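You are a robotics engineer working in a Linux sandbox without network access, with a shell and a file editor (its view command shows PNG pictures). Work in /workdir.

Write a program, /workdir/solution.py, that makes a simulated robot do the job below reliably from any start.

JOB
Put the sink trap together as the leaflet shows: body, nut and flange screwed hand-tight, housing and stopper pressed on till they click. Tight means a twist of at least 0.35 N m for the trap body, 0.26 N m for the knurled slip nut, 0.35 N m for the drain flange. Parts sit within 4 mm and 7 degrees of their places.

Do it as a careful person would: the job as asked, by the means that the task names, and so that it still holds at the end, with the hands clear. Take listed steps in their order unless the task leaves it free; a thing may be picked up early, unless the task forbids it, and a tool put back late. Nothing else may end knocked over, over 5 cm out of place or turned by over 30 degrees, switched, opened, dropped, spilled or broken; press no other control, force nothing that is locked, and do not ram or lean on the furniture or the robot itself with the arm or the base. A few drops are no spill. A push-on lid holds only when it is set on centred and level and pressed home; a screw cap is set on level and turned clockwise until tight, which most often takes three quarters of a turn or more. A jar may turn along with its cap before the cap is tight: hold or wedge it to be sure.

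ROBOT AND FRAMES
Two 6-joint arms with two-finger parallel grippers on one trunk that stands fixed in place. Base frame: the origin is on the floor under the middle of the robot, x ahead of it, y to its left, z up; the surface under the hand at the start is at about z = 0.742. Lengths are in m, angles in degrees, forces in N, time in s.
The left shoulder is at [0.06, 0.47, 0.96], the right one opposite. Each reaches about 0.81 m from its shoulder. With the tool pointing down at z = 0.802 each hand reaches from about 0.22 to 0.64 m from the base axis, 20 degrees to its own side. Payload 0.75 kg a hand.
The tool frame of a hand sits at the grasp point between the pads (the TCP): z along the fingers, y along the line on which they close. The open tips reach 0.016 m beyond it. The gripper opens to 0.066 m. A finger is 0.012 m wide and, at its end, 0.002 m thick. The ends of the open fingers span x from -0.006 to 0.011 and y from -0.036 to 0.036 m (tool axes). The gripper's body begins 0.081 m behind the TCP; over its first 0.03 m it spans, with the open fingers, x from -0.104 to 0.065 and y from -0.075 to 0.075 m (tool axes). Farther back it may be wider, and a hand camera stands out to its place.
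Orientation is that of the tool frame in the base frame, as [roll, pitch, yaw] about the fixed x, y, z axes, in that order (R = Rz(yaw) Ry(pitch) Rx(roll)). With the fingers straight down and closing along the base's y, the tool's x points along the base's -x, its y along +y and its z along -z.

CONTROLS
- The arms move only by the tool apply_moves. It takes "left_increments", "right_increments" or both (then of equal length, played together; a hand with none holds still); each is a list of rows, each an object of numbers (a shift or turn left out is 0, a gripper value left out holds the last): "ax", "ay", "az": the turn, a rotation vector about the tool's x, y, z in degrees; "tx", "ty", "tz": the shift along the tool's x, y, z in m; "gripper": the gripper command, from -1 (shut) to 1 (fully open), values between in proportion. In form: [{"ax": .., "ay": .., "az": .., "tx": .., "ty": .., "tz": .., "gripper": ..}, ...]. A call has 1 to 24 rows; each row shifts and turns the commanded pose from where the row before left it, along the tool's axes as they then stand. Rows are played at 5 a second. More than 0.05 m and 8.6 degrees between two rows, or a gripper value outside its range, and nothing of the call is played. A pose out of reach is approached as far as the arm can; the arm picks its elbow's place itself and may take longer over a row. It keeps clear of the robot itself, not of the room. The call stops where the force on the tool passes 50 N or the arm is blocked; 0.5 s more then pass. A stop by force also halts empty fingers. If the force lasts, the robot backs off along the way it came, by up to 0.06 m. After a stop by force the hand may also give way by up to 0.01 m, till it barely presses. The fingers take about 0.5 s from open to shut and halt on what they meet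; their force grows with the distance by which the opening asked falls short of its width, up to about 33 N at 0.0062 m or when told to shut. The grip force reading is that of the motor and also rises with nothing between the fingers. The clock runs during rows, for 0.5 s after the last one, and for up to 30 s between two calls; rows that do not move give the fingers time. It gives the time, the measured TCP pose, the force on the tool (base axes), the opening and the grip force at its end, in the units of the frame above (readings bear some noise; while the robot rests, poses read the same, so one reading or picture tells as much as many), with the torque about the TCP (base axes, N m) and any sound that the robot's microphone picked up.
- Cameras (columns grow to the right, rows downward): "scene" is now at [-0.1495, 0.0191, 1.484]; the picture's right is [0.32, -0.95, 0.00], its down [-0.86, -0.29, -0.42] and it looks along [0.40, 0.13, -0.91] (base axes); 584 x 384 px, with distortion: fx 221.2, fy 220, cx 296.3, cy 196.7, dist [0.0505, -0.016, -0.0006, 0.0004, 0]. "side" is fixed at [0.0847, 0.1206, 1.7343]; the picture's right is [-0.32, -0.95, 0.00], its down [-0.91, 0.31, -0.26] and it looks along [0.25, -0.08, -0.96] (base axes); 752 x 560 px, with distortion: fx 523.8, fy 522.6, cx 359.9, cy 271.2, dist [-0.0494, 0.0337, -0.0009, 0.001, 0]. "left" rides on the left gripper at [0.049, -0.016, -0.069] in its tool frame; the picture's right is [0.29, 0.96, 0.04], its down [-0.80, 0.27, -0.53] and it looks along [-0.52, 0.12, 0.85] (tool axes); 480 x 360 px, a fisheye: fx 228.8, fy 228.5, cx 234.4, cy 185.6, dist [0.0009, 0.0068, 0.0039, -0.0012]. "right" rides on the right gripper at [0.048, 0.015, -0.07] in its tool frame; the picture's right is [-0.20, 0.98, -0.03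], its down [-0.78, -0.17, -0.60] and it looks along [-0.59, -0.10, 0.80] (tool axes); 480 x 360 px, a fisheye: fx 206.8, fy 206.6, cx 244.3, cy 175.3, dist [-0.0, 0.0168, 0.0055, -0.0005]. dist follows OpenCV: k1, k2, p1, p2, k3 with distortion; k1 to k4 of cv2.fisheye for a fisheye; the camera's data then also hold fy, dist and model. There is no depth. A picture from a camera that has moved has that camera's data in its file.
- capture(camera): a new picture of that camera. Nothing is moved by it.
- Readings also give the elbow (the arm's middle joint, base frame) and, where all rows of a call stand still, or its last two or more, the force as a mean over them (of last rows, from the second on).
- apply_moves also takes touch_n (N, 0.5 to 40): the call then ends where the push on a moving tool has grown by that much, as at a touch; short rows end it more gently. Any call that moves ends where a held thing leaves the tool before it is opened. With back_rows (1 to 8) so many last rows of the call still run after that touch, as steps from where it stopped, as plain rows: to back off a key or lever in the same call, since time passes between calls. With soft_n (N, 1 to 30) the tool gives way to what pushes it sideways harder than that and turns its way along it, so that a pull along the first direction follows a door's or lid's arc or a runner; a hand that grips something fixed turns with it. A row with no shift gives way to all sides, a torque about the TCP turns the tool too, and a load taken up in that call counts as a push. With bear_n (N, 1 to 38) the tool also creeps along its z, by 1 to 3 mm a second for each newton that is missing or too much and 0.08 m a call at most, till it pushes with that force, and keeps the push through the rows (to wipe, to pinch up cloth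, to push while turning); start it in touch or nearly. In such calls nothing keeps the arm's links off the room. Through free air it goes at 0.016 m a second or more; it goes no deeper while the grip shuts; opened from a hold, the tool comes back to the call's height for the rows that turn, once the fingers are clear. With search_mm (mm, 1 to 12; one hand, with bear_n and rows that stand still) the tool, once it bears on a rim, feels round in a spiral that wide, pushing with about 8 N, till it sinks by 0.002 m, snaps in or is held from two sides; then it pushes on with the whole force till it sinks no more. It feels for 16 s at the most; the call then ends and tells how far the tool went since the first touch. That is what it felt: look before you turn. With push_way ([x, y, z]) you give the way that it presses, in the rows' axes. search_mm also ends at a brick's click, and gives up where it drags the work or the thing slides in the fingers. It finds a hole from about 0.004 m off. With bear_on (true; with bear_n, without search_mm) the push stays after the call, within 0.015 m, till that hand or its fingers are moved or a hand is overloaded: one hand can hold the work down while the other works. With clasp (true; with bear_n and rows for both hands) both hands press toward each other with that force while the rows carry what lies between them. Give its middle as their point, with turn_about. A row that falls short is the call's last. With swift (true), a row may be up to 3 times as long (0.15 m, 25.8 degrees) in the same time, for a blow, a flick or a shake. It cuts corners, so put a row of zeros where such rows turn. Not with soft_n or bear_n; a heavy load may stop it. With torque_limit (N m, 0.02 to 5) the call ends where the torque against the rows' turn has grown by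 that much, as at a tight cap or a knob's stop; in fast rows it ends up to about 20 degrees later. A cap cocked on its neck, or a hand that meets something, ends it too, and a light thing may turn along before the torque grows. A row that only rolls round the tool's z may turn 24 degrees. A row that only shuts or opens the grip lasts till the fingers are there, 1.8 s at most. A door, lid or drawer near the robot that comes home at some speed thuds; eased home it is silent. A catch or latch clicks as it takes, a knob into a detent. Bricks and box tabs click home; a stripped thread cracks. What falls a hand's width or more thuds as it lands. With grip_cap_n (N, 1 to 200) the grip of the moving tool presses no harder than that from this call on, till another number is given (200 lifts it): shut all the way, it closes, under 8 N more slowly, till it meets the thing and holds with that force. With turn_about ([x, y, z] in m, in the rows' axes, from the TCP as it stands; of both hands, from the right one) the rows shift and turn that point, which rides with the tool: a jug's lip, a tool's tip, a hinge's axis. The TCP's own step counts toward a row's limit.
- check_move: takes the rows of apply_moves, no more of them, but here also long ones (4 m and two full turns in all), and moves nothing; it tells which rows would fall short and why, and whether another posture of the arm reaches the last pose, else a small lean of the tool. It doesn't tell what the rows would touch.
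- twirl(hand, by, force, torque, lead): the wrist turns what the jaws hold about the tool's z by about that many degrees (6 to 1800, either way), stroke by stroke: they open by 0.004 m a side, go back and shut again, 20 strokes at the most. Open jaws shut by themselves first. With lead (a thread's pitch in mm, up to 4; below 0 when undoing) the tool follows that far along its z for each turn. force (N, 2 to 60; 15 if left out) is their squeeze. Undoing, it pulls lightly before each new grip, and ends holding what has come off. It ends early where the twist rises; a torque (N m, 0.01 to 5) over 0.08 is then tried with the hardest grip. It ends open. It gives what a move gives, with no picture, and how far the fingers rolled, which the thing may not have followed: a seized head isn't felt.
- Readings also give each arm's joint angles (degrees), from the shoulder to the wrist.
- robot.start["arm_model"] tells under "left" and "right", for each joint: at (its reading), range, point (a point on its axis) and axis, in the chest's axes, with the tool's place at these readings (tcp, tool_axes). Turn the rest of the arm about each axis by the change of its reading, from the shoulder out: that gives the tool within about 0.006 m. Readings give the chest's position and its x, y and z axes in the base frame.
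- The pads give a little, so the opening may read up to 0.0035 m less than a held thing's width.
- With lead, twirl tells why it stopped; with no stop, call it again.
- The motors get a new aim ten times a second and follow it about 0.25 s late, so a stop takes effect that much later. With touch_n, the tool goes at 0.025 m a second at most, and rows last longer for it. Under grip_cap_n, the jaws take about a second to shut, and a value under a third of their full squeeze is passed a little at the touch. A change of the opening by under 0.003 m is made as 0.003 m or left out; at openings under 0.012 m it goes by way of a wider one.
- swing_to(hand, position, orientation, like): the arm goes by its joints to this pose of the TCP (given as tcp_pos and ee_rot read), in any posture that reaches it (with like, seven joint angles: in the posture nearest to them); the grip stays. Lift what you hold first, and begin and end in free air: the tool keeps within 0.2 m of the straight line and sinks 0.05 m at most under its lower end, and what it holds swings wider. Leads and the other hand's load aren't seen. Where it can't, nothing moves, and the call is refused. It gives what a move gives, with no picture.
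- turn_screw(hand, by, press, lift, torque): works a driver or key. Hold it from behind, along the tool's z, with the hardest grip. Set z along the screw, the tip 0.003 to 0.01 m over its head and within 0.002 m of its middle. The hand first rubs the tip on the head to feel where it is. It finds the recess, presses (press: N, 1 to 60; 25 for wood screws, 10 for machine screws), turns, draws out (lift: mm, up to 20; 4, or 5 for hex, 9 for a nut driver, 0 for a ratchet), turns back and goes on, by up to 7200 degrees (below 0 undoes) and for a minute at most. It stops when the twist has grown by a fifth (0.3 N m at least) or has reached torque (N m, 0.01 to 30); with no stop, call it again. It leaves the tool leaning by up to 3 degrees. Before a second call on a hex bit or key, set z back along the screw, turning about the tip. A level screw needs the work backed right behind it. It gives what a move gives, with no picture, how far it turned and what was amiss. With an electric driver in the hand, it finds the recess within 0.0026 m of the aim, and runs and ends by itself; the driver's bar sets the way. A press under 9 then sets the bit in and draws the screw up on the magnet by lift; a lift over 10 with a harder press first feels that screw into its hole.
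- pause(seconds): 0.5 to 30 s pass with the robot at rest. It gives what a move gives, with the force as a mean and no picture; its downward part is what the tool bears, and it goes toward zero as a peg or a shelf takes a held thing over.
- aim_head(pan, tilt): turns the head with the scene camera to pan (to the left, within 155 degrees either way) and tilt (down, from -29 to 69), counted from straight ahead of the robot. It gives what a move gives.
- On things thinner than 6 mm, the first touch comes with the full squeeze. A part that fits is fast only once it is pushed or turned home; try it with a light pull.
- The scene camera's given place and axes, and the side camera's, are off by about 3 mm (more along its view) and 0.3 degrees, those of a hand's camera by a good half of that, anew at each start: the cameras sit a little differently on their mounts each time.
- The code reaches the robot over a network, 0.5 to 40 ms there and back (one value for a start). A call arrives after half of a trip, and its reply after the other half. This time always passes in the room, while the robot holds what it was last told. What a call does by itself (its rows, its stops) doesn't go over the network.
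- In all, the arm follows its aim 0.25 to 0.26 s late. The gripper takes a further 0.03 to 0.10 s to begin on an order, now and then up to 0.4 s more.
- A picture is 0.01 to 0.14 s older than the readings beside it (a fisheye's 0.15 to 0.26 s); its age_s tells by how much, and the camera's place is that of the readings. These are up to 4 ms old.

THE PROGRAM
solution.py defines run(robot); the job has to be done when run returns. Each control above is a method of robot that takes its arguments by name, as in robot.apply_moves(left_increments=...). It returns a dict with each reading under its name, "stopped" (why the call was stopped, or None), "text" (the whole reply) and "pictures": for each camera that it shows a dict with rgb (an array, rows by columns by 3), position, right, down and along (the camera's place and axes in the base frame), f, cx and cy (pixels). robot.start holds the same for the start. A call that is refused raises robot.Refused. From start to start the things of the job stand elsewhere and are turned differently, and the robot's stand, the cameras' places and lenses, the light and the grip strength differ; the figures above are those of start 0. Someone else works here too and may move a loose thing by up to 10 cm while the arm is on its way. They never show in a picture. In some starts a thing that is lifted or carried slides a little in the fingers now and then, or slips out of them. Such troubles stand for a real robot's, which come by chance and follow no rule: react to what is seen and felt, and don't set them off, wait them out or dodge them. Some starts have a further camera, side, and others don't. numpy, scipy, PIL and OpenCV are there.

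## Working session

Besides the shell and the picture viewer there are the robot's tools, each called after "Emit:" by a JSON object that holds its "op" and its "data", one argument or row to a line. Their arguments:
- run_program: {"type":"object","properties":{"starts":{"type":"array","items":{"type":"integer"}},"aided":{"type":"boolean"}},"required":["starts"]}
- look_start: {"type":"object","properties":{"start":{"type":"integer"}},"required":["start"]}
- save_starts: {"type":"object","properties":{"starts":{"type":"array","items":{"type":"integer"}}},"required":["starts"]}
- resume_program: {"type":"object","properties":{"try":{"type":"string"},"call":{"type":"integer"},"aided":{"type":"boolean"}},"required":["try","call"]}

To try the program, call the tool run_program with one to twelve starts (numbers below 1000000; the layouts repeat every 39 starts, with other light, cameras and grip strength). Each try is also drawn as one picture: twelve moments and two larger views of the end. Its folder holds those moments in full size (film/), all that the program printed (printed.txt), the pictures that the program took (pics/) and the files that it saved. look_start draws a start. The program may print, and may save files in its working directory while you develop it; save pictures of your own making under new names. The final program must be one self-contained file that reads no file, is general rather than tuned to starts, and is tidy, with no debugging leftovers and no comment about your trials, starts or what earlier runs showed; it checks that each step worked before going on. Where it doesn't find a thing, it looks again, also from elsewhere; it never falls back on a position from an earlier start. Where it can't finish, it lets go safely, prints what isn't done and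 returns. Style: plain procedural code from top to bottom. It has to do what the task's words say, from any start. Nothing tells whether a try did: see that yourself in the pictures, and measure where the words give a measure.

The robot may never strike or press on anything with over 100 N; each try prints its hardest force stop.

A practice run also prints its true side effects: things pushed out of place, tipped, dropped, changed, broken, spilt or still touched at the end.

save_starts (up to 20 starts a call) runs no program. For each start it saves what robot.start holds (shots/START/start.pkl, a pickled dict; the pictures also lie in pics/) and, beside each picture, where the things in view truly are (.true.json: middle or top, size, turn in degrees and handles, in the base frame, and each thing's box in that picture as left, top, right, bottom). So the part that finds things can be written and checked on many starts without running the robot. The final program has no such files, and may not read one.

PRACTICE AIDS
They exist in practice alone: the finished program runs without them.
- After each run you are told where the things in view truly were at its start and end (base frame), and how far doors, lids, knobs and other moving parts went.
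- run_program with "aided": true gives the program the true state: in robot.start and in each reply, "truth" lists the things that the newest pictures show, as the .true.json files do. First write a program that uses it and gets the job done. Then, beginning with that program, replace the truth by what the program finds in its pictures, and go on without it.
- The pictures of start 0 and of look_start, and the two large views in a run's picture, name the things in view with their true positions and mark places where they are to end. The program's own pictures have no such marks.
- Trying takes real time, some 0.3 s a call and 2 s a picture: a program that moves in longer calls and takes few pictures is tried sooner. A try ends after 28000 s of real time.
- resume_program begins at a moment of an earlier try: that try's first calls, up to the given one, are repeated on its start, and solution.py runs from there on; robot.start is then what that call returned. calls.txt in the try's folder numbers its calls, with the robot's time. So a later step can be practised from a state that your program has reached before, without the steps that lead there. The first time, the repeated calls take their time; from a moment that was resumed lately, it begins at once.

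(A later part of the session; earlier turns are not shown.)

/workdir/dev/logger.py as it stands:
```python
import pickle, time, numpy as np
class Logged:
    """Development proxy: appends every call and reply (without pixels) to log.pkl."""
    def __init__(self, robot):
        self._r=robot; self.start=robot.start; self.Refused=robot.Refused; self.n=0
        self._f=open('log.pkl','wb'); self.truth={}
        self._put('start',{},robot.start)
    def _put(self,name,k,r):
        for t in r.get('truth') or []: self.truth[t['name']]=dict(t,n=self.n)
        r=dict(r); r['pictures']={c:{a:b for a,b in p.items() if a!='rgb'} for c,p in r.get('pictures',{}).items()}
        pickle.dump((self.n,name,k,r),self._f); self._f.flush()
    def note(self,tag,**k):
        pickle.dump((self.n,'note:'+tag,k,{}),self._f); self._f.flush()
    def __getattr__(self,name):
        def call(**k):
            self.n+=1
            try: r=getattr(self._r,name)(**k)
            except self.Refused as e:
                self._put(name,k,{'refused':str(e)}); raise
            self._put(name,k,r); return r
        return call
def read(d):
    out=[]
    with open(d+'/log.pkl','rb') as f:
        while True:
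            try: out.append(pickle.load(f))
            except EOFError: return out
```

```bash
cd /workdir && ls src dev && wc -l src/*.py && cat build.sh && ls runs | tail -12
```

```text
dev:
audit.py
ba.py
cam.py
cmds.py
ed.py
harn.py
harness.py
kin0.py
lib.py
logger.py
looks.py
mock.py
mont.py
off.py
plot.py
res.sh
tf.sh
tr.sh

src:
00_head.py
10_math.py
20_arm.py
30_cam.py
35_calib.py
40_parts.py
50_survey.py
55_find.py
60_moves.py
70_look.py
75_grasp.py
80_build.py
90_run.py
   13 src/00_head.py
   73 src/10_math.py
  205 src/20_arm.py
   50 src/30_cam.py
  153 src/35_calib.py
  229 src/40_parts.py
   42 src/50_survey.py
  233 src/55_find.py
  179 src/60_moves.py
  158 src/70_look.py
  187 src/75_grasp.py
  405 src/80_build.py
   54 src/90_run.py
 1981 total
#!/bin/bash
# build.sh            -> final solution.py ; build.sh test.py -> solution.py with logger and a test's run()
cd /workdir
cat src/*.py > dev/lib.py; (echo "from lib import *"; cat dev/harness.py) > dev/harn.py
if [ -z "$1" ]; then cp dev/lib.py solution.py; else cat dev/lib.py dev/logger.py dev/harness.py "$@" > solution.py; fi
python3 -m py_compile solution.py
057_start18
057_start19
057_start20
057_start21
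058_start22
058_start23
058_start24
058_start25
058_start43
058_start46
058_start52
058_start53
```

```bash
cd /workdir && cat src/80_build.py src/90_run.py
```

```text
# ---------------------------------------------------------------- putting the trap together

# The leaflet's steps: the part that each one goes on, and the height of its underside above the cup's,
# in mm at the nominal size, when it is just set on and when it is home.
STEPS = dict(
    cup=Record(on=None, rest=0.0, home=0.0),
    strainer=Record(on="cup", rest=7.7, home=7.7), gasket=Record(on="cup", rest=39.7, home=39.7),
    body=Record(on="cup", rest=49.2, home=42.6, twist=0.35), pipe=Record(on="body", rest=67.2, home=67.2),
    washer=Record(on="pipe", rest=98.8, home=98.8), nut=Record(on="pipe", rest=96.8, home=90.9, twist=0.26),
    housing=Record(on="pipe", rest=128.8, home=127.8), seal=Record(on="housing", rest=160.8, home=160.8),
    flange=Record(on="housing", rest=159.6, home=153.6, twist=0.35),
    stopper=Record(on="flange", rest=161.9, home=160.9))
STROKE = 155 * DEG
PITCH = 2.0
# A thread takes about three turns; more or less, depending on where it catches.
SHORTEST_THREAD = 740 * DEG
LONGEST_THREAD = 1100 * DEG


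def top_of_trap(job):
    return max((top_of(job, part) for part in trap_parts(job)), key=lambda top: top[2])


def put_at(job, part, height):
    part.frame = pose(np.eye(3), on_axis(job, height))


def clear_trap(job, arm):
    rise(job, arm, max(top_of_trap(job)[2] - apply(tool_pose(arm), TIP)[2], 0) + 24 * MM)


def free_side(arm, yaw):
    """The way from the fingers to the middle of the ring that they hold."""
    return np.sign(arm.holds.frame[1, 3]) * leaning(yaw, 0)[:, 1]


def entry_pose(job, arm, yaw, nudge):
    """Tool pose that has the held part just over the rim that it goes on. A ring dips its free side over
    the rim, since the finger inside it can go no deeper."""
    part = arm.holds
    rim = top_of(job, job.parts[STEPS[part.name].on]) + nudge
    if part.name not in RINGS:
        return carry_pose(arm, pose(np.eye(3), rim + 3 * MM * UP), yaw)
    free = free_side(arm, yaw)
    ring = pose(turn_onto(UP, UP + 0.14 * free), rim + 1 * MM * free)
    tool = carry_pose(arm, ring, yaw)
    lowest = min(apply(tool, TIP)[2] - 4.5 * MM * abs(tool[2, 0]), apply(ring, -part.shape[0, 0] * free)[2])
    return shifted(tool, (rim[2] - lowest + 10 * MM) * UP)


def lower_part(job, arm, entry):
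    """Lower the held part from its entry pose until it rests; tells whether it has gone in."""
    part, step = arm.holds, STEPS[arm.holds.name]
    depth = top_of(job, job.parts[step.on])[2] - on_axis(job, step.rest)[2] + 3 * MM
    left = feed(job, arm, shifted(entry, -(depth + 2 * MM) * UP)) - 2 * MM
    trace(job, arm, "rests", left / MM)
    return left < (1.8 if part.name == "body" else 4) * MM


def hook_ring(job, arm, entry, yaw):
    """Hook a ring's free side over the rim and draw it against the neck, so that its held side clears the rim."""
    if feed(job, arm, shifted(entry, -8 * MM * UP), 1.5) > 3 * MM:
        return False
    q = true_angles(arm)
    sweep = jacobian(arm, q, entry[:3, 3])[:3, 0] @ free_side(arm, yaw)
    pull = -(4 * MM + miss_of(arm, entry) @ free_side(arm, yaw)) / sweep
    slack, arm.side[0] = (np.sign(pull) - arm.side[0]) * friction(arm, q)[0], np.sign(pull)
    drive(job, arm, [arm.aim + (pull + slack) * share * np.eye(6)[0] for share in (0.5, 1)], rest=1)
    trace(job, arm, "hooked", miss_of(arm, entry) / MM, free_side(arm, yaw))
    return True


def set_on(job, arm, yaw):
    """Bring the held part to the trap and lower it until it rests; try again a little aside if it lands on the rim."""
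    part, job.heard = arm.holds, ""
    base = job.parts[STEPS[part.name].on]
    for x, y in ((0, 0), (0, 0), (1, 0), (-1, 0), (0, 1), (0, -1)):
        shots = two_views(job, arm, [base])
        check_load(job, arm, shots)
        nudge = about(2, yaw) @ [x, y, 0] * 1.5 * MM + check_trap(job, shots, base, error=7 * MM)
        entry = entry_pose(job, arm, yaw, nudge)
        travel(job, arm, shifted(entry, run_up(arm, entry)))
        for _ in range(3):
            line_up(job, arm, entry)
            check_load(job, arm, [snap(job, arm)])
            entry = entry_pose(job, arm, yaw, nudge)
            if length(miss_of(arm, entry)[:2]) < 1.4 * MM:
                break
        if hook_ring(job, arm, entry, yaw) if part.name in RINGS else lower_part(job, arm, entry):
            away = shifted(tool_pose(arm), 2 * MM * UP + 1.5 * MM * free_side(arm, yaw))
            let_go(job, arm)
            if part.name in RINGS:
                straight(job, arm, away)
            put_at(job, part, STEPS[part.name].rest)
            part.heading, part.turned = yaw, 0.0
            job.built.append(part.name)
            return clear_trap(job, arm)
        straight(job, arm, shifted(entry, 22 * MM * UP))
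    raise RuntimeError("the %s doesn't go on the %s" % (part.name, base.name))


def upright_pose(arm, point, angle, off=0.0):
    """The hand straight above a point, with its wrist rolled to an angle and the fingertips at the point."""
    rotation = leaning(outward(arm, point) - angle - arm.errors[5], 0)
    return pose(rotation, point - rotation @ [off, 0, TIP[2]])


def look_down(job, part, high=0.2 * MM, error=0.2 * MM):
    """Hover over the trap and look at it from both sides of the hand's axis."""
    arm = job.worker
    set_fingers(job, arm, OPEN)
    above = upright_pose(arm, top_of_trap(job) + 2 * MM * UP, np.pi - STROKE)
    travel(job, arm, shifted(above, run_up(arm, above)))
    shots = [snap(job, arm)]
    roll(job, arm, -np.pi, 23 * DEG)
    shots.append(snap(job, arm))
    move_parts(trap_parts(job), pose(np.eye(3), check_trap(job, shots, part, high, error)))
    return shots


def see_seated(job, part):
    """See that a part that only stands in the trap has sunk to its seat."""
    look_down(job, part, 1.5 * MM, 6 * MM)
    trace(job, job.worker, "seated", height_of(job, part.frame[:3, 3]) - STEPS[part.name].home, (job.parts["cup"].frame[2, 3] - job.board) / MM)
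    if abs(height_of(job, part.frame[:3, 3]) - STEPS[part.name].home) > 3.5:
        raise RuntimeError("the %s isn't in its seat" % part.name)
    put_at(job, part, STEPS[part.name].home)


def roll_across(job, direction):
    """Roll the hovering hand forward, no more than needed, until its fingers stand on both sides of a heading."""
    angle = (outward(job.worker, top_of_trap(job)) - direction + STROKE) % np.pi
    roll(job, job.worker, angle, 23 * DEG)
    return angle - STROKE


def reach_down(job, height, gap, off=0.0, angle=-STROKE, force=4.0):
    """Lower the fingertips along the trap to a height or until they press; returns the height that they are at."""
    arm = job.worker
    set_fingers(job, arm, gap)
    line_up(job, arm, upright_pose(arm, top_of_trap(job) + 2 * MM * UP, angle, off), 1.3 * MM)
    feed(job, arm, upright_pose(arm, on_axis(job, height), angle, off), force)
    trace(job, arm, "reached", height)
    return height_of(job, apply(tool_pose(arm), TIP))


def bear(job, arm, force):
    """Press straight down from where the hand is, with no push to the side."""
    q = true_angles(arm)
    arm.side = np.eye(6)[1] * (force > 0)
    aim = q + lead(arm, q) + pressing(arm, q, force)
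    drive(job, arm, [(arm.aim + aim) / 2, aim], rest=2)
    trace(job, arm, "bear", force)


def centre_ring(job, ring, angle):
    """Close the fingers round the shoulder under a ring, which shoves the ring off the neck's rim to the middle."""
    arm, step = job.worker, STEPS[ring.name]
    reach_down(job, step.home - 2, OPEN, TIP[0], angle)
    set_fingers(job, arm, grip_width(job, job.parts[step.on]) - 2 * MM)
    set_fingers(job, arm, OPEN)
    clear_trap(job, arm)


def free_washer(job, angle):
    """Spread the fingertips inside the pipe, which shoves the high side of a cocked washer out over the rim."""
    arm, pipe = job.worker, job.parts["pipe"]
    reach_down(job, height_of(job, top_of(job, pipe)) - 5, 0, TIP[0], angle)
    set_fingers(job, arm, 2 * pipe.shape[0, 0] * job.scale - 6 * MM)
    trace(job, arm, "ring spread")
    set_fingers(job, arm, 0)
    clear_trap(job, arm)


def push_ring(job, ring, top, angle):
    """Push a ring down with both fingertips, which its neck guides, and harder over the last stretch, where it may
    fit tightly. Returns how far above its seat it is then felt, in mm."""
    arm, neck = job.worker, job.parts[STEPS[ring.name].on]
    gap = (2 * neck.shape[-1, 1] + 0.6 * (ring.shape[0, 1] - ring.shape[0, 0])) * job.scale
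    felt = reach_down(job, top - 4, gap, TIP[0], angle, 12) - top
    for force in (12, 17, 22):
        if 0.8 < felt < 5:
            bear(job, arm, force)
            felt = height_of(job, apply(tool_pose(arm), TIP)) - top
    trace(job, arm, "ring felt", felt)
    bear(job, arm, 0)
    set_fingers(job, arm, gap + 14 * MM)
    clear_trap(job, arm)
    return felt


def seat_ring(job, ring):
    """Work a ring down until it is felt and seen in its seat, which also tells how high the trap stands.
    A cocked ring gives way best at its high side, which is most often where the fingers held it."""
    step, felt = STEPS[ring.name], np.inf
    top = step.home + SHAPES[ring.name][0][3]
    for count, aside in enumerate(np.array([0, 0, 60, 120, 30, 90, 150, 0, 60, 120]) * DEG):
        shots = look_down(job, job.parts[step.on])
        lift, *slope = see_gasket(job, shots, top) if ring.name == "gasket" else see_ring(job, shots, ring)
        trace(job, job.worker, "ring seen", lift, length(slope), np.arctan2(*slope[::-1]) / DEG)
        if felt + lift < -2.3:
            break
        if max(felt, lift - 1) < 1.8 + 0.2 * count:
            if ring.name != "gasket":
                move_parts(trap_parts(job), pose(np.eye(3), 0.6 * felt * MM * UP))
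            return
        cocked = length(slope) > max(2, 5.5 - lift)
        angle = roll_across(job, np.arctan2(slope[0], -slope[1]) if cocked else ring.heading - aside)
        if cocked and ring.name == "washer" and lift > 25 and count % 3 < 2:
            free_washer(job, angle)
        elif cocked and ring.name != "washer" and count % 3 == (ring.name == "gasket"):
            centre_ring(job, ring, angle)
        else:
            felt = push_ring(job, ring, top, angle)
    raise RuntimeError("the %s isn't felt in its seat" % ring.name)


def press_home(job, part):
    """Press on the housing's shoulder or the stopper's cap, harder and harder, until it clicks."""
    arm, step = job.worker, STEPS[part.name]
    look_down(job, part)
    if part.name == "housing":
        face, gap = step.rest + SHAPES["housing"][1][3], 2 * part.shape[-1, 1] * job.scale + 4 * MM
    else:
        face, gap = step.rest + SHAPES["stopper"][1][3], 14 * MM
    if abs(reach_down(job, face - 5, gap, TIP[0]) - face) > 3.5:
        raise RuntimeError("the %s isn't felt on the trap" % part.name)
    if part.name == "housing":
        set_fingers(job, arm, 0)
    for force in range(4, 44, 3):
        bear(job, arm, force)
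        if arm.force[2] > 41 or "snap" in job.heard and force > 8:
            break
    bear(job, arm, 0)
    set_fingers(job, arm, gap + 6 * MM)
    clear_trap(job, arm)
    if "snap" not in job.heard:
        raise RuntimeError("the %s didn't click" % part.name)
    put_at(job, part, step.home)


def hold_pose(job, arm, part, back):
    """The hand round the cup or the housing from the side; at the housing it tips up to keep under the other one."""
    height, lean = dict(cup=(17, 90), housing=(21, 100))[part.name]
    point = apply(part.frame, height * MM * job.scale * UP)
    rotation = leaning(outward(arm, point), lean * DEG)
    return pose(rotation, point - rotation @ [4 * MM, 0, 10 * MM] - back * heading(outward(arm, point)))


def come_beside(job, arm, part, lift=0.0):
    set_fingers(job, arm, OPEN)
    travel(job, arm, shifted(hold_pose(job, arm, part, 130 * MM), (lift + 25 * MM) * UP))


def hold(job, arm, part):
    """Take hold of a part of the trap from the side, so that it can't turn along."""
    shots = []
    for back in (80 * MM, 45 * MM):
        straight(job, arm, hold_pose(job, arm, part, back), free=True)
        shots.insert(0, snap(job, arm))
    higher = check_trap(job, shots, part, error=8 * MM)
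    goal = shifted(hold_pose(job, arm, part, 0), higher)
    if feed(job, arm, goal, 4, heading(outward(arm, top_of_trap(job)))) > 3 * MM:
        raise RuntimeError("the fingers didn't get round the %s" % part.name)
    shut_on(job, arm, part)
    bear(job, arm, 0)


def withdraw(job, arm):
    """Open a level hand and draw it back from the trap."""
    tool = tool_pose(arm)
    way = 140 * MM - length((on_axis(job, 0) - tool[:3, 3])[:2])
    if tool[2, 2] > -0.3 and way > 20 * MM:
        set_fingers(job, arm, OPEN)
        straight(job, arm, shifted(tool_pose(arm), -way * unit(tool[:3, 2] * [1, 1, 0])))


def grip_from_above(job, part, level, angle=-STROKE):
    height = height_of(job, part.frame[:3, 3]) + level
    if reach_down(job, height, grip_opening(job, part, level), angle=angle) > height + 4:
        raise RuntimeError("the fingers didn't get round the %s" % part.name)
    shut_on(job, job.worker, part, level)


def turn_by(job, part, angle, pace):
    """Turn the gripped part clockwise; returns the twist that is then felt."""
    arm = job.worker
    roll(job, arm, angle, pace)
    part.turned += angle
    put_at(job, part, max(height_of(job, part.frame[:3, 3]) - PITCH * angle / (2 * np.pi), STEPS[part.name].home))
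    trace(job, arm, "turn", part.turned / DEG, arm.read[5] / DEG, (arm.aim - arm.read)[5] / DEG, other_arm(job, arm).moment[2], tool_pose(arm)[:2, 3] / MM)
    return arm.moment[2]


def run_down(job, part, force, until=np.inf):
    """Turn quickly, pressing lightly, to the end of the stroke or until the twist rises or the hand wanders."""
    arm, start = job.worker, tool_pose(job.worker)
    bear(job, arm, force)
    while arm.read[5] < STROKE - 5 * DEG and part.turned < until:
        twist = turn_by(job, part, min(45 * DEG, STROKE - arm.read[5]), 16 * DEG)
        if twist > 0.25 or length((tool_pose(arm) - start)[:2, 3]) > 9 * MM:
            part.turned = max(part.turned, LONGEST_THREAD)
            break
    bear(job, arm, 0)


def tighten(job, part):
    """Turn in small steps, to the end of the stroke or until the twist stays well over the one asked for
    or the pads slip. Returns the highest twist that was felt."""
    arm, twists, wanted = job.worker, np.zeros(2), STEPS[part.name].twist
    while arm.read[5] < STROKE and twists[-2:].min() < wanted + 0.18 and (twists > 0.25).sum() < 9:
        step = 6 if twists[-1] < 0.2 else 2 if twists[-1] < wanted + 0.18 else 0.5
        twists = np.r_[twists, turn_by(job, part, step * DEG, 7 * DEG)]
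    bear(job, arm, 0)
    return np.convolve(twists, [0.5, 0.5]).max()


def tighten_in_air(job, part, level, angle):
    """Lift the trap by the part, high enough for the other hand to hold the cup, tighten the part,
    and stand the trap back on the board."""
    arm, helper, cup = job.worker, other_arm(job, job.worker), job.parts["cup"]
    for lift in np.arange(65, 150, 10) * MM:
        if all(clearance(job, helper, shifted(hold_pose(job, helper, cup, back), lift * UP), OPEN, job.built) > 12 * MM
               for back in np.arange(0, 140, 10) * MM):
            break
    come_beside(job, helper, cup, lift)
    grip_from_above(job, part, level, angle)
    built, start = trap_parts(job), tool_pose(arm)
    frames = [each.frame for each in built]
    try:
        rise(job, arm, lift)
        move_parts(built, tool_pose(arm) @ inverse(start))
        hold(job, helper, cup)
        return tighten(job, part)
    finally:
        for each, frame in zip(built, frames):
            each.frame = frame
        withdraw(job, helper)
        if grips(job, arm, part, level):
            down = upright_pose(arm, apply(start, TIP * UP), arm.read[5])
            line_up(job, arm, shifted(down, 4 * MM * UP), 4 * MM)
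            feed(job, arm, shifted(down, -8 * MM * UP), 3)


def above_home(job, part):
    """How far a part still has to go down its thread, in mm. The shiny nut's height shows poorly, so it is felt."""
    home = STEPS[part.name].home
    if part.name == "nut" and height_of(job, part.frame[:3, 3]) > home + 2:
        put_at(job, part, home + push_ring(job, part, home + SHAPES["nut"][0][3], -STROKE))
    return height_of(job, part.frame[:3, 3]) - home


def screw(job, part):
    """Turn a part clockwise, stroke by stroke, until it is tight. The housing turns freely on the pipe,
    so the other hand holds it all along against the flange."""
    arm, helper, twists = job.worker, other_arm(job, job.worker), [0.0]
    if part.name == "flange":
        park(job, arm)
        come_beside(job, helper, job.parts["housing"])
        hold(job, helper, job.parts["housing"])
    shots = look_down(job, part, 1.5 * MM)
    for margin in (0.1, 0.1, 0.1, 0.1, 0.1, 0.08, 0.06, 0.04):
        if part.name == "flange":
            grip_from_above(job, part, GRIP_AT["flange"])
            run_down(job, part, 3, SHORTEST_THREAD)
            if part.turned >= SHORTEST_THREAD:
                twists.append(tighten(job, part))
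        elif part.turned < LONGEST_THREAD or above_home(job, part) > 3.2:
            grip_from_above(job, part, GRIP_AT[part.name])
            run_down(job, part, 8 if part.turned < LONGEST_THREAD else 15)
        elif part.name == "body":
            twists.append(tighten_in_air(job, part, 22, roll_across(job, outlet_heading(job, shots))))
        else:
            twists.append(tighten_in_air(job, part, GRIP_AT["nut"], -STROKE))
        set_fingers(job, arm, arm.gap + 16 * MM)
        centre_trap(job, tool_pose(arm)[:3, 3])
        clear_trap(job, arm)
        shots = look_down(job, part, 1.5 * MM)
        tight = max(twists) > STEPS[part.name].twist + margin
        if tight:
            break
    withdraw(job, helper)
    park(job, helper)
    if not tight or above_home(job, part) > 2.5:
        raise RuntimeError("the %s isn't screwed home" % part.name)


FINISH = dict(strainer=see_seated, gasket=seat_ring, body=screw, pipe=see_seated, washer=seat_ring, nut=screw,
              housing=press_home, seal=seat_ring, flange=screw, stopper=press_home)


def add_part(job, part):
    if part.name not in job.built:
        stand_up(job, part)
        if part.name == "cup":
            move_cup(job)
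        else:
            grasp = best_grasp(job, part, part.frame, pose(np.eye(3), top_of(job, job.parts[STEPS[part.name].on])))
            take(job, part, grasp)
            set_on(job, grasp.arm, grasp.then)
    if part.name in FINISH:
        park(job, other_arm(job, job.worker))
        FINISH[part.name](job, part)


# ---------------------------------------------------------------- the job

RETRIES = 5


def stand_back(job):
    """From wherever a step has ended: let go of the trap, put back what a hand carries, and take both hands clear."""
    for arm in sorted(job.arms, key=lambda arm: -tool_pose(arm)[2, 2]):
        if arm.holds and grips(job, arm, arm.holds):
            rise(job, arm, 20 * MM)
            set_down(job, arm, arm.came_from)
        elif arm.holds:
            let_go(job, arm)
        withdraw(job, arm)
        set_fingers(job, arm, arm.gap + 12 * MM)
        rise(job, arm, 20 * MM)
        park(job, arm)
        swing(job, arm, PARKED)


def attempt(job, name, *steps):
    """Take steps until one goes wrong; tells whether all of them worked."""
    try:
        for step, *things in steps:
            step(job, *things)
    except (RuntimeError, job.robot.Refused) as trouble:
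        print("%s: %s" % (name, trouble))
        trace_trouble(job, trouble)
        return False
    return True


def run(robot):
    job = Record(robot=robot, arms=[make_arm(robot.start, name) for name in ("left", "right")], heard="", built=[])
    take_readings(job, robot.start)
    if not any(attempt(job, "looking round", [find_everything]) for _ in range(2)):
        print("Not done: the parts weren't all found, so nothing is put together.")
        return
    build_all(job, list(SHAPES))


def build_all(job, left):
    while left:
        part = job.parts[left[0]]
        if not (attempt(job, part.name, [add_part, part]) or any(
                attempt(job, part.name, [stand_back], [look_again, part], [add_part, part]) for _ in range(RETRIES))):
            break
        left.pop(0)
        trace_done(job, part)
    if not attempt(job, "standing back", [stand_back]):
        attempt(job, "letting go", *[[set_fingers, arm, OPEN] for arm in job.arms], [stand_back])
    print("Not done: %s." % ", ".join(left) if left else "The trap is put together.")
```

```bash
cd /workdir && cat src/00_head.py src/10_math.py src/20_arm.py src/60_moves.py
```

```text
"""Put the sink trap together with two soft arms and the cameras on their hands."""
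from types import SimpleNamespace as Record

import cv2
import numpy as np
from scipy import sparse
from scipy.sparse.csgraph import connected_components
from scipy.spatial import ConvexHull, KDTree
from scipy.spatial.transform import Rotation

MM = 0.001
DEG = np.pi / 180
UP = np.array([0.0, 0.0, 1.0])


# ---------------------------------------------------------------- poses

def unit(v):
    v = np.asarray(v, float)
    return v / (np.linalg.norm(v, axis=-1, keepdims=True) + 1e-12)


def length(v):
    return np.linalg.norm(v, axis=-1)


def turn(vector):
    return Rotation.from_rotvec(vector).as_matrix()


def turn_vector(matrix):
    return Rotation.from_matrix(matrix).as_rotvec()


def about(axis, angle):
    """Rotation about x (0), y (1) or z (2)."""
    i, j = (axis + 1) % 3, (axis + 2) % 3
    matrix = np.eye(3)
    matrix[i, i] = matrix[j, j] = np.cos(angle)
    matrix[j, i] = np.sin(angle)
    matrix[i, j] = -matrix[j, i]
    return matrix


def angle_between(a, b):
    return np.arctan2(length(np.cross(a, b)), np.dot(a, b))


def turn_onto(a, b):
    """The shortest rotation that takes direction a to direction b."""
    return turn(unit(np.cross(a, b)) * angle_between(a, b))


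def wrap(angle):
    return (angle + np.pi) % (2 * np.pi) - np.pi


def heading(angle):
    return np.array([np.cos(angle), np.sin(angle), 0.0])


def pose(rotation, position):
    matrix = np.eye(4)
    matrix[:3, :3], matrix[:3, 3] = rotation, position
    return matrix


def inverse(frame):
    return pose(frame[:3, :3].T, -frame[:3, :3].T @ frame[:3, 3])


def apply(frame, points):
    return np.asarray(points) @ frame[:3, :3].T + frame[:3, 3]


def shifted(frame, shift):
    return pose(frame[:3, :3], frame[:3, 3] + shift)


def swung(frame, rotation, centre):
    """The frame after a rotation about a point."""
    return pose(rotation, centre - rotation @ centre) @ frame


def cross_matrix(v):
    return np.cross(np.eye(3), v[..., None, :])


# ---------------------------------------------------------------- arms

TOOL_IN_LINK = np.array([[0.0, 0, 1], [0, 1, 0], [-1, 0, 0]])
OPEN = 66 * MM
STIFFNESS = np.array([43, 200, 200, 78, 37, 10.4])


def make_arm(start, name):
    """Link lengths from the robot's own model; joint angles are counted right-handed on both arms."""
    model = start["arm_model"][name]
    point = np.array(model["point"])
    upper = point[3] - point[1]
    mirror = np.sign(model["axis"][0][2])
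    return Record(
        name=name, shoulder=point[1] + start["chest position"], upper=length(upper),
        crank=angle_between(UP, upper) - model["at"][1] * DEG, fore=length(point[5] - point[3]),
        hand=length(model["tcp"] - point[5]), sign=np.array([mirror, 1, 1, mirror, 1, mirror]),
        limits=np.delete(model["range"], 2, 0) * DEG, mount=None, lens=None, errors=np.zeros(15),
        read=None, aim=None, gap=OPEN, force=None, moment=None, holds=None,
        side=np.zeros(6), bias=np.zeros(6), play=np.zeros(6))


def chain(arm, q):
    """Tool pose, joint axes and points on them, for true joint angles."""
    waist = about(2, q[0])
    elbow = arm.shoulder + arm.upper * (waist @ about(1, q[1] + arm.crank))[:, 2]
    fore = waist @ about(1, q[1] + q[2] - np.pi / 2) @ about(0, q[3])
    wrist = elbow + arm.fore * fore[:, 0]
    link = fore @ about(1, q[4]) @ about(0, q[5])
    axes = np.array([UP, waist[:, 1], waist[:, 1], fore[:, 0], fore[:, 1], link[:, 0]])
    points = np.array([arm.shoulder, arm.shoulder, elbow, wrist, wrist, wrist])
    return pose(link @ TOOL_IN_LINK, wrist + arm.hand * link[:, 0]), axes, points


def jacobian(arm, q, point):
    """Shift of a point that rides on the tool, and the tool's turn, for each joint."""
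    _, axes, points = chain(arm, q)
    return np.vstack([np.cross(axes, point - points).T, axes.T])


def solve(arm, tool, near=None, margin=True):
    """True joint angles for a tool pose, or None where the arm can't take it with room to spare."""
    reach = tool[:3, 3] - arm.hand * tool[:3, 2] - arm.shoulder
    span = length(reach)
    if not 0.15 < span < arm.upper + arm.fore - 0.008 * margin:
        return None
    waist = np.arctan2(reach[1], reach[0])
    slope = np.arccos(reach[2] / span)
    upper = slope - np.arccos((arm.upper ** 2 + span ** 2 - arm.fore ** 2) / (2 * arm.upper * span))
    fore = slope + np.arccos((arm.fore ** 2 + span ** 2 - arm.upper ** 2) / (2 * arm.fore * span))
    wrist = (about(2, waist) @ about(1, fore - np.pi / 2)).T @ tool[:3, :3] @ TOOL_IN_LINK.T
    options = []
    for flip in (1, -1):
        q = np.array([waist, upper - arm.crank, fore - upper + arm.crank,
                      np.arctan2(flip * wrist[1, 0], -flip * wrist[2, 0]),
                      flip * np.arccos(np.clip(wrist[0, 0], -1, 1)),
                      np.arctan2(flip * wrist[0, 1], flip * wrist[0, 2])])
        options.append((abs(q[3] - (0 if near is None else near[3])), flip, q))
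    q = min(options)[2]
    motor = q - arm.errors[:6]
    inside = np.all((motor > arm.limits[:, 0] + 3 * DEG) & (motor < arm.limits[:, 1] - 3 * DEG))
    return q if inside or not margin else None


def spare_reach(arm, q):
    return arm.upper + arm.fore - length(chain(arm, q)[2][3] - arm.shoulder)


def levers(arm, q):
    """How far the arm's weight hangs out from the shoulder, the elbow and the wrist."""
    hand = arm.hand * (np.sin(q[1] + q[2]) * np.cos(q[4]) + np.cos(q[1] + q[2]) * np.sin(q[4]) * np.cos(q[3]))
    fore = arm.fore * np.sin(q[1] + q[2]) + 0.35 * hand
    return np.array([0, 1.6 * arm.upper * np.sin(q[1] + arm.crank) + fore, fore, 0, hand, 0])


def joint_errors(arm, q):
    """Matrix from the joints' zero errors and the links' bending to true minus read angles."""
    return np.hstack([np.eye(6), np.diag(levers(arm, q))[:, [1, 2, 4]]])


def true_angles(arm, read=None):
    read = arm.read if read is None else read
    return read + joint_errors(arm, read) @ arm.errors[:9]


def tool_pose(arm, read=None):
    return chain(arm, true_angles(arm, read))[0]


def read_pose(reply, name):
    return pose(Rotation.from_euler("xyz", reply[name + "_ee_rot"], degrees=True).as_matrix(),
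                reply[name + "_tcp_pos"])


def take_readings(job, reply):
    """Keep what a reply tells. The tool's position sharpens the coarser joint readings."""
    job.reply = reply
    job.heard += str(reply.get("heard") or "")
    for arm in job.arms:
        q = np.delete(reply[arm.name + "_joint angles"], 2) * DEG * arm.sign
        tool, told = chain(arm, q)[0], read_pose(reply, arm.name)
        weight = np.repeat([15.0, 1.0], 3)
        miss = np.r_[told[:3, 3] - tool[:3, 3], turn_vector(told[:3, :3] @ tool[:3, :3].T)] * weight
        slope = jacobian(arm, q, tool[:3, 3]) * weight[:, None]
        arm.read = q + np.linalg.solve(slope.T @ slope + np.eye(6), slope.T @ miss)
        arm.gap = reply[arm.name + "_finger_gap"]
        arm.force = np.array(reply.get(arm.name + "_mean force", reply[arm.name + "_wrist_force"]))
        arm.moment = np.array(reply[arm.name + "_moment"])
    return reply


def friction(arm, q):
    """How far a motor's aim gets ahead before the joint moves."""
    return (np.array([0.12, 0, 0.3, 0.1, 0.12, 0.2]) + levers(arm, q) * [0, 1.3, 0, 0, 0, 0]) * DEG + arm.play


def lead(arm, q):
    """How far the motors' aim must lie beyond the true angles q, against sag and friction."""
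    sag = levers(arm, q) * [0, 1.8, 1.8, 0, 1.0, 0] * DEG
    return arm.side * friction(arm, q) - sag + arm.bias - joint_errors(arm, q) @ arm.errors[:9]


def rows_between(arm, first, last):
    """Rows that take the commanded pose from one set of motor aims to the next. The shoulder can lift
    an outstretched arm only slowly."""
    step = inverse(chain(arm, first)[0]) @ chain(arm, last)[0]
    spin = turn_vector(step[:3, :3]) / DEG
    lift = np.interp(levers(arm, first)[1], (0.5, 0.72), (6, 1)) * DEG
    if length(step[:3, 3]) > 0.048 or length(spin) > 8.5 or first[1] - last[1] > lift:
        middle = (first + last) / 2
        return rows_between(arm, first, middle) + rows_between(arm, middle, last)
    return [dict(zip(("tx", "ty", "tz", "ax", "ay", "az"), np.r_[step[:3, 3], spin].tolist()))]


def learn_lag(arm, goal):
    """Adapt the sag and friction figures to where a free move has ended."""
    miss = np.clip(goal - true_angles(arm), -DEG, DEG) * (abs(arm.side) > 0.99)
    arm.bias += 0.4 * miss
    arm.play = np.clip(arm.play + 0.15 * miss * arm.side, -0.1 * DEG * np.array([1, 4, 3, 1, 1, 1]), 0.6 * DEG)


def play(job, arm, rows):
    """Play rows. A stop leaves the motors' aim where the arm has got to."""
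    for k in range(0, len(rows), 24):
        reply = take_readings(job, job.robot.apply_moves(**{arm.name + "_increments": rows[k:k + 24]}))
        if reply["stopped"] or "out of reach" in reply["text"]:
            arm.aim = arm.read
            raise RuntimeError("the %s arm was stopped: %s" % (arm.name, reply["stopped"] or "out of reach"))


def drive(job, arm, aims, rest=0):
    """Take the motors through a list of aims."""
    rows = [row for one, two in zip([arm.aim] + aims, aims) for row in rows_between(arm, one, two)]
    play(job, arm, rows + [{"tz": 0.0}] * rest)
    arm.aim = aims[-1]


def roll(job, arm, angle, pace):
    """Turn the hand about its own axis, by at most pace a row."""
    count = int(abs(angle) / pace) + 1
    play(job, arm, [{"az": float(angle / DEG / count)}] * count)
    arm.aim = arm.aim + angle * np.eye(6)[5]


def follow(job, arm, path, free=True):
    """Run through true joint angles, one a row."""
    aims, before = [], true_angles(arm)
    for q in path:
        arm.side = np.clip(arm.side + (q - before) / (0.08 * DEG), -1, 1)
        aims.append(q + lead(arm, q))
        before = q
    drive(job, arm, aims, rest=1)
    if free:
        learn_lag(arm, before)


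def creep(job, arm, point, ahead, aside):
    """Move a point that rides on the tool ahead, and aside as far as neither shoulder nor elbow has to turn
    back. The commanded orientation stays as it is, since small turns are carried out in jerks."""
    q = true_angles(arm)
    slope = jacobian(arm, q, point)
    if abs(aside @ unit(slope[:3, 0])) > 0.15 * MM:
        side = np.sign(aside @ slope[:3, 0])
        aside = aside + 0.8 * (side - arm.side[0]) * friction(arm, q)[0] * slope[:3, 0]
        arm.side[0] = side
    along, across = np.linalg.solve(slope, np.c_[np.r_[ahead, 0, 0, 0], np.r_[aside, 0, 0, 0]]).T
    across[[1, 2, 4]] /= max(1, *(-across * arm.side / np.maximum(along * arm.side, 1e-9))[1:3])
    drive(job, arm, [solve(arm, shifted(chain(arm, arm.aim)[0], slope[:3] @ (along + across)), arm.aim, margin=False)])


def swing(job, arm, q):
    """Go to joint angles by the robot's own joint move; this also makes the motors' aim known."""
    arm.side = np.clip(arm.side + (q - true_angles(arm)) / (0.08 * DEG), -1, 1)
    aim = q + lead(arm, q)
    tool = chain(arm, aim)[0]
    take_readings(job, job.robot.swing_to(
        hand=arm.name, position=tool[:3, 3].tolist(), like=np.insert(aim * arm.sign / DEG, 2, 0).tolist(),
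        orientation=Rotation.from_matrix(tool[:3, :3]).as_euler("xyz", degrees=True).tolist()))
    arm.aim = aim


def set_fingers(job, arm, gap):
    play(job, arm, [{"gripper": float(np.clip(2 * gap / OPEN - 1, -1, 1))}])


# ---------------------------------------------------------------- moving clear of things

TIP = np.array([4 * MM, 0, 16 * MM])
HAND_BOXES = np.array([[(-36, -76, -112), (31, 76, -75)], [(-112, -22, -136), (-36, 22, -96)],
                       [(36, -29, -92), (64, 29, -64)], [(-42, -42, -230), (42, 42, -112)]]) * MM


def hand_points(gap):
    """Points that fill the fingers, and points that fill the rest of the hand, in the tool's frame."""
    fingers = [hull[:4] * k + hull[4:] * (1 - k) for hull in finger_hulls(gap, 2.5 * MM) for k in np.linspace(0, 1, 5)]
    fingers += [(level[:2] + level[2:]) / 2 for level in fingers]
    boxes = [np.stack(np.meshgrid(*[np.linspace(a, b, int((b - a) / 0.022) + 2) for a, b in box.T]), -1)
             for box in HAND_BOXES]
    return np.vstack(fingers), np.vstack([box.reshape(-1, 3) for box in boxes])


def bulk(job, part):
    """Radius, bottom and top of cylinders that hold a part, whichever way the body's outlet points."""
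    outlet = [(48 * MM, 13 * MM, 43 * MM)] * (part.name == "body")
    return np.array([*part.shape[:, 1:4], *outlet]) * job.scale


def load_points(job, arm):
    """Points round the held part, in the tool's frame."""
    if not arm.holds:
        return np.zeros((0, 3))
    ring = np.array([heading(angle) for angle in np.arange(12) * 30 * DEG])
    return apply(arm.holds.frame, np.vstack([radius * ring + z * UP for radius, *ends in bulk(job, arm.holds) for z in ends]))


def distance_to(job, part, points):
    local = apply(inverse(place_of(part)), points)
    radius, low, high = bulk(job, part).T[:, :, None]
    gaps = np.stack([length(local[:, :2]) - radius, np.maximum(low - local[:, 2], local[:, 2] - high)], -1)
    return (length(np.maximum(gaps, 0)) + np.minimum(gaps.max(2), 0)).min()


def over_base(arm, tool):
    """How much higher the wrist is than the robot allows it to be near its own base."""
    x, _, z = apply(tool, -arm.hand * UP)
    return z - np.interp(x, (0.205, 0.235), (0.868, 0.76))


def clearance(job, arm, tool, gap, skip=(), load=None):
    """Room between a hand at this pose and everything round it. The fingers may reach down to the board,
    unless the hand is on its way, when the points of its load are given."""
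    fingers, body = hand_points(gap)
    points = apply(tool, np.vstack([fingers, body] + ([] if load is None else [load])))
    lowest = points[len(fingers) * (load is None):, 2].min()
    x, _, z = apply(tool, body[body[:, 2] > -0.14]).T
    room = [lowest - job.board - 8 * MM, job.scenery.query(points)[0].min() - 15 * MM,
            over_base(arm, tool) + 12 * MM, np.maximum(x - 0.166, z - 0.836).min()]
    return min(room + [distance_to(job, part, points) for part in job.parts.values()
                       if part.hand is None and part.name not in skip])


def nearest_posture(arm, tool, near):
    """Joint angles for a pose, raised over the base and drawn in toward the shoulder as far as needed."""
    tool = shifted(tool, max(-over_base(arm, tool), 0) * UP)
    inward = unit((arm.shoulder - tool[:3, 3]) * [1, 1, 0])
    for draw in np.arange(0, 0.2, 0.004):
        q = solve(arm, shifted(tool, inward * draw), near)
        if q is not None:
            return q
    raise RuntimeError("a pose is out of the %s arm's reach" % arm.name)


def eased(arm, first, last, step):
    """Joint angles from first to last, gently at both ends."""
    one, two = chain(arm, first)[0], chain(arm, last)[0]
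    count = int(max(length(two[:3, 3] - one[:3, 3]) / step, abs(last - first).max() / (6 * DEG))) + 1
    return [first + (last - first) * (1 - np.cos(np.pi * k / count)) / 2 for k in range(1, count + 1)]


def travel(job, arm, goal):
    """Go to a tool pose: up, across at the lowest height that clears everything, and down.
    Rows can't take the wrist through its straight posture, so there the arm swings by its joints."""
    first = true_angles(arm)
    last = nearest_posture(arm, goal, None)
    ends = [chain(arm, q)[0] for q in (first, last)]
    load = load_points(job, arm)
    for height in job.board + np.arange(0.04, 0.38, 0.03):
        rise, over = [nearest_posture(arm, shifted(tool, UP * max(height - tool[2, 3], 0)), q)
                      for tool, q in zip(ends, (first, last))]
        if all(clearance(job, arm, chain(arm, q)[0], arm.gap, load=load) > 10 * MM
               for q in [rise] + eased(arm, rise, over, 20 * MM)):
            break
    path = eased(arm, first, rise, 20 * MM) + eased(arm, rise, over, 20 * MM) + eased(arm, over, last, 20 * MM)
    if any(q[4] * first[4] < 0 for q in path):
        path = [q for q in path if abs(q[4]) > 15 * DEG] + [last]
    rows = []
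    for before, q in zip([first] + path, path):
        if before[4] * q[4] < 0:
            follow(job, arm, rows or [before], free=False)
            swing(job, arm, q)
            rows = []
        rows.append(q)
    follow(job, arm, rows)
    if length((tool_pose(arm) - ends[1])[:3, 3]) > 25 * MM:
        raise RuntimeError("the %s arm didn't get where it was sent" % arm.name)


def pressing(arm, q, force):
    """Further motor aim with which the fingertips press straight down."""
    return -jacobian(arm, q, apply(chain(arm, q)[0], TIP * UP))[2] * force / STIFFNESS


def work_point(arm):
    """The underside of the part in the hand, or else the fingertips, in the tool's frame."""
    return arm.holds.frame[:3, 3] if arm.holds else TIP


def miss_of(arm, goal):
    return apply(tool_pose(arm), work_point(arm)) - apply(goal, work_point(arm))


def feed(job, arm, goal, most=4.0, way=-UP):
    """Go on straight to a pose in short steps, shortest at both ends, where touches are expected.
    Stops once the hand presses with the given force; returns the distance that is left."""
    miss = miss_of(arm, goal)
    first, left, lag, free, push = -miss @ way, -miss @ way, 0.0, -arm.force @ way, 0.0
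    while left > 0.8 * MM and (lag < 2 * MM or push < most) and push < most + 5 and lag < 20 * MM:
        step = np.clip(0.4 * min(left, first - left) * (lag < 1.5 * MM and push < 2), 2 * MM, 6 * MM)
        step = min(step, max(left, 1.2 * MM))
        creep(job, arm, apply(tool_pose(arm), work_point(arm)), step * way, -0.6 * (miss + left * way))
        miss = miss_of(arm, goal)
        gone, left, push = left + miss @ way, -miss @ way, -arm.force @ way - free
        lag = max(lag + step - gone, 0) * (0.5 if gone > 0.5 * step else 1)
        free += 0.4 * push * (lag < 1 * MM)
        trace(job, arm, "down", step, miss, lag / MM)
    return left


def straight(job, arm, goal, free=False):
    """Go straight to a pose with the same orientation, gently at first."""
    shift = tool_pose(arm)[:3, 3] - goal[:3, 3]
    shares = 1 - np.linspace(0, 1, int(length(shift) / (7 * MM)) + 3)[1:] ** 1.5
    follow(job, arm, [nearest_posture(arm, shifted(goal, shift * share), true_angles(arm)) for share in shares], free)


def rise(job, arm, height):
    straight(job, arm, shifted(tool_pose(arm), height * UP))


def run_up(arm, goal):
    """Where a descent to a pose begins: above it and a little aside, so that shoulder and elbow are already
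    turning their way when the hand gets there."""
    _, axes, points = chain(arm, nearest_posture(arm, goal, None))
    swings = np.cross(axes[1:3], points[3] - points[1:3])
    return 18 * MM * UP + 0.7 * DEG * np.sign(UP @ np.linalg.pinv(swings)) @ swings


def line_up(job, arm, goal, slack=1 * MM):
    """Come down to a pose in free air; go up and come again if the hand ends beside it."""
    offset, start = np.zeros(3), run_up(arm, goal)
    for _ in range(3):
        if length(miss_of(arm, goal) - start) > 5 * MM:
            straight(job, arm, shifted(goal, start + offset))
        straight(job, arm, shifted(goal, 0.45 * start + offset), free=True)
        feed(job, arm, goal)
        if length(miss_of(arm, goal)[:2]) < slack:
            return
        offset = offset - miss_of(arm, goal) * [1, 1, 0]


def leaning(yaw, lean):
    """Orientation of a hand whose fingers point down and, by the lean, toward the heading yaw."""
    return about(2, yaw) @ about(1, -lean) @ FINGERS_DOWN


def park(job, arm):
    if abs(true_angles(arm) - PARKED).max() > 5 * DEG:
        travel(job, arm, chain(arm, PARKED)[0])


def other_arm(job, arm):
    return job.arms[arm is job.arms[0]]
```

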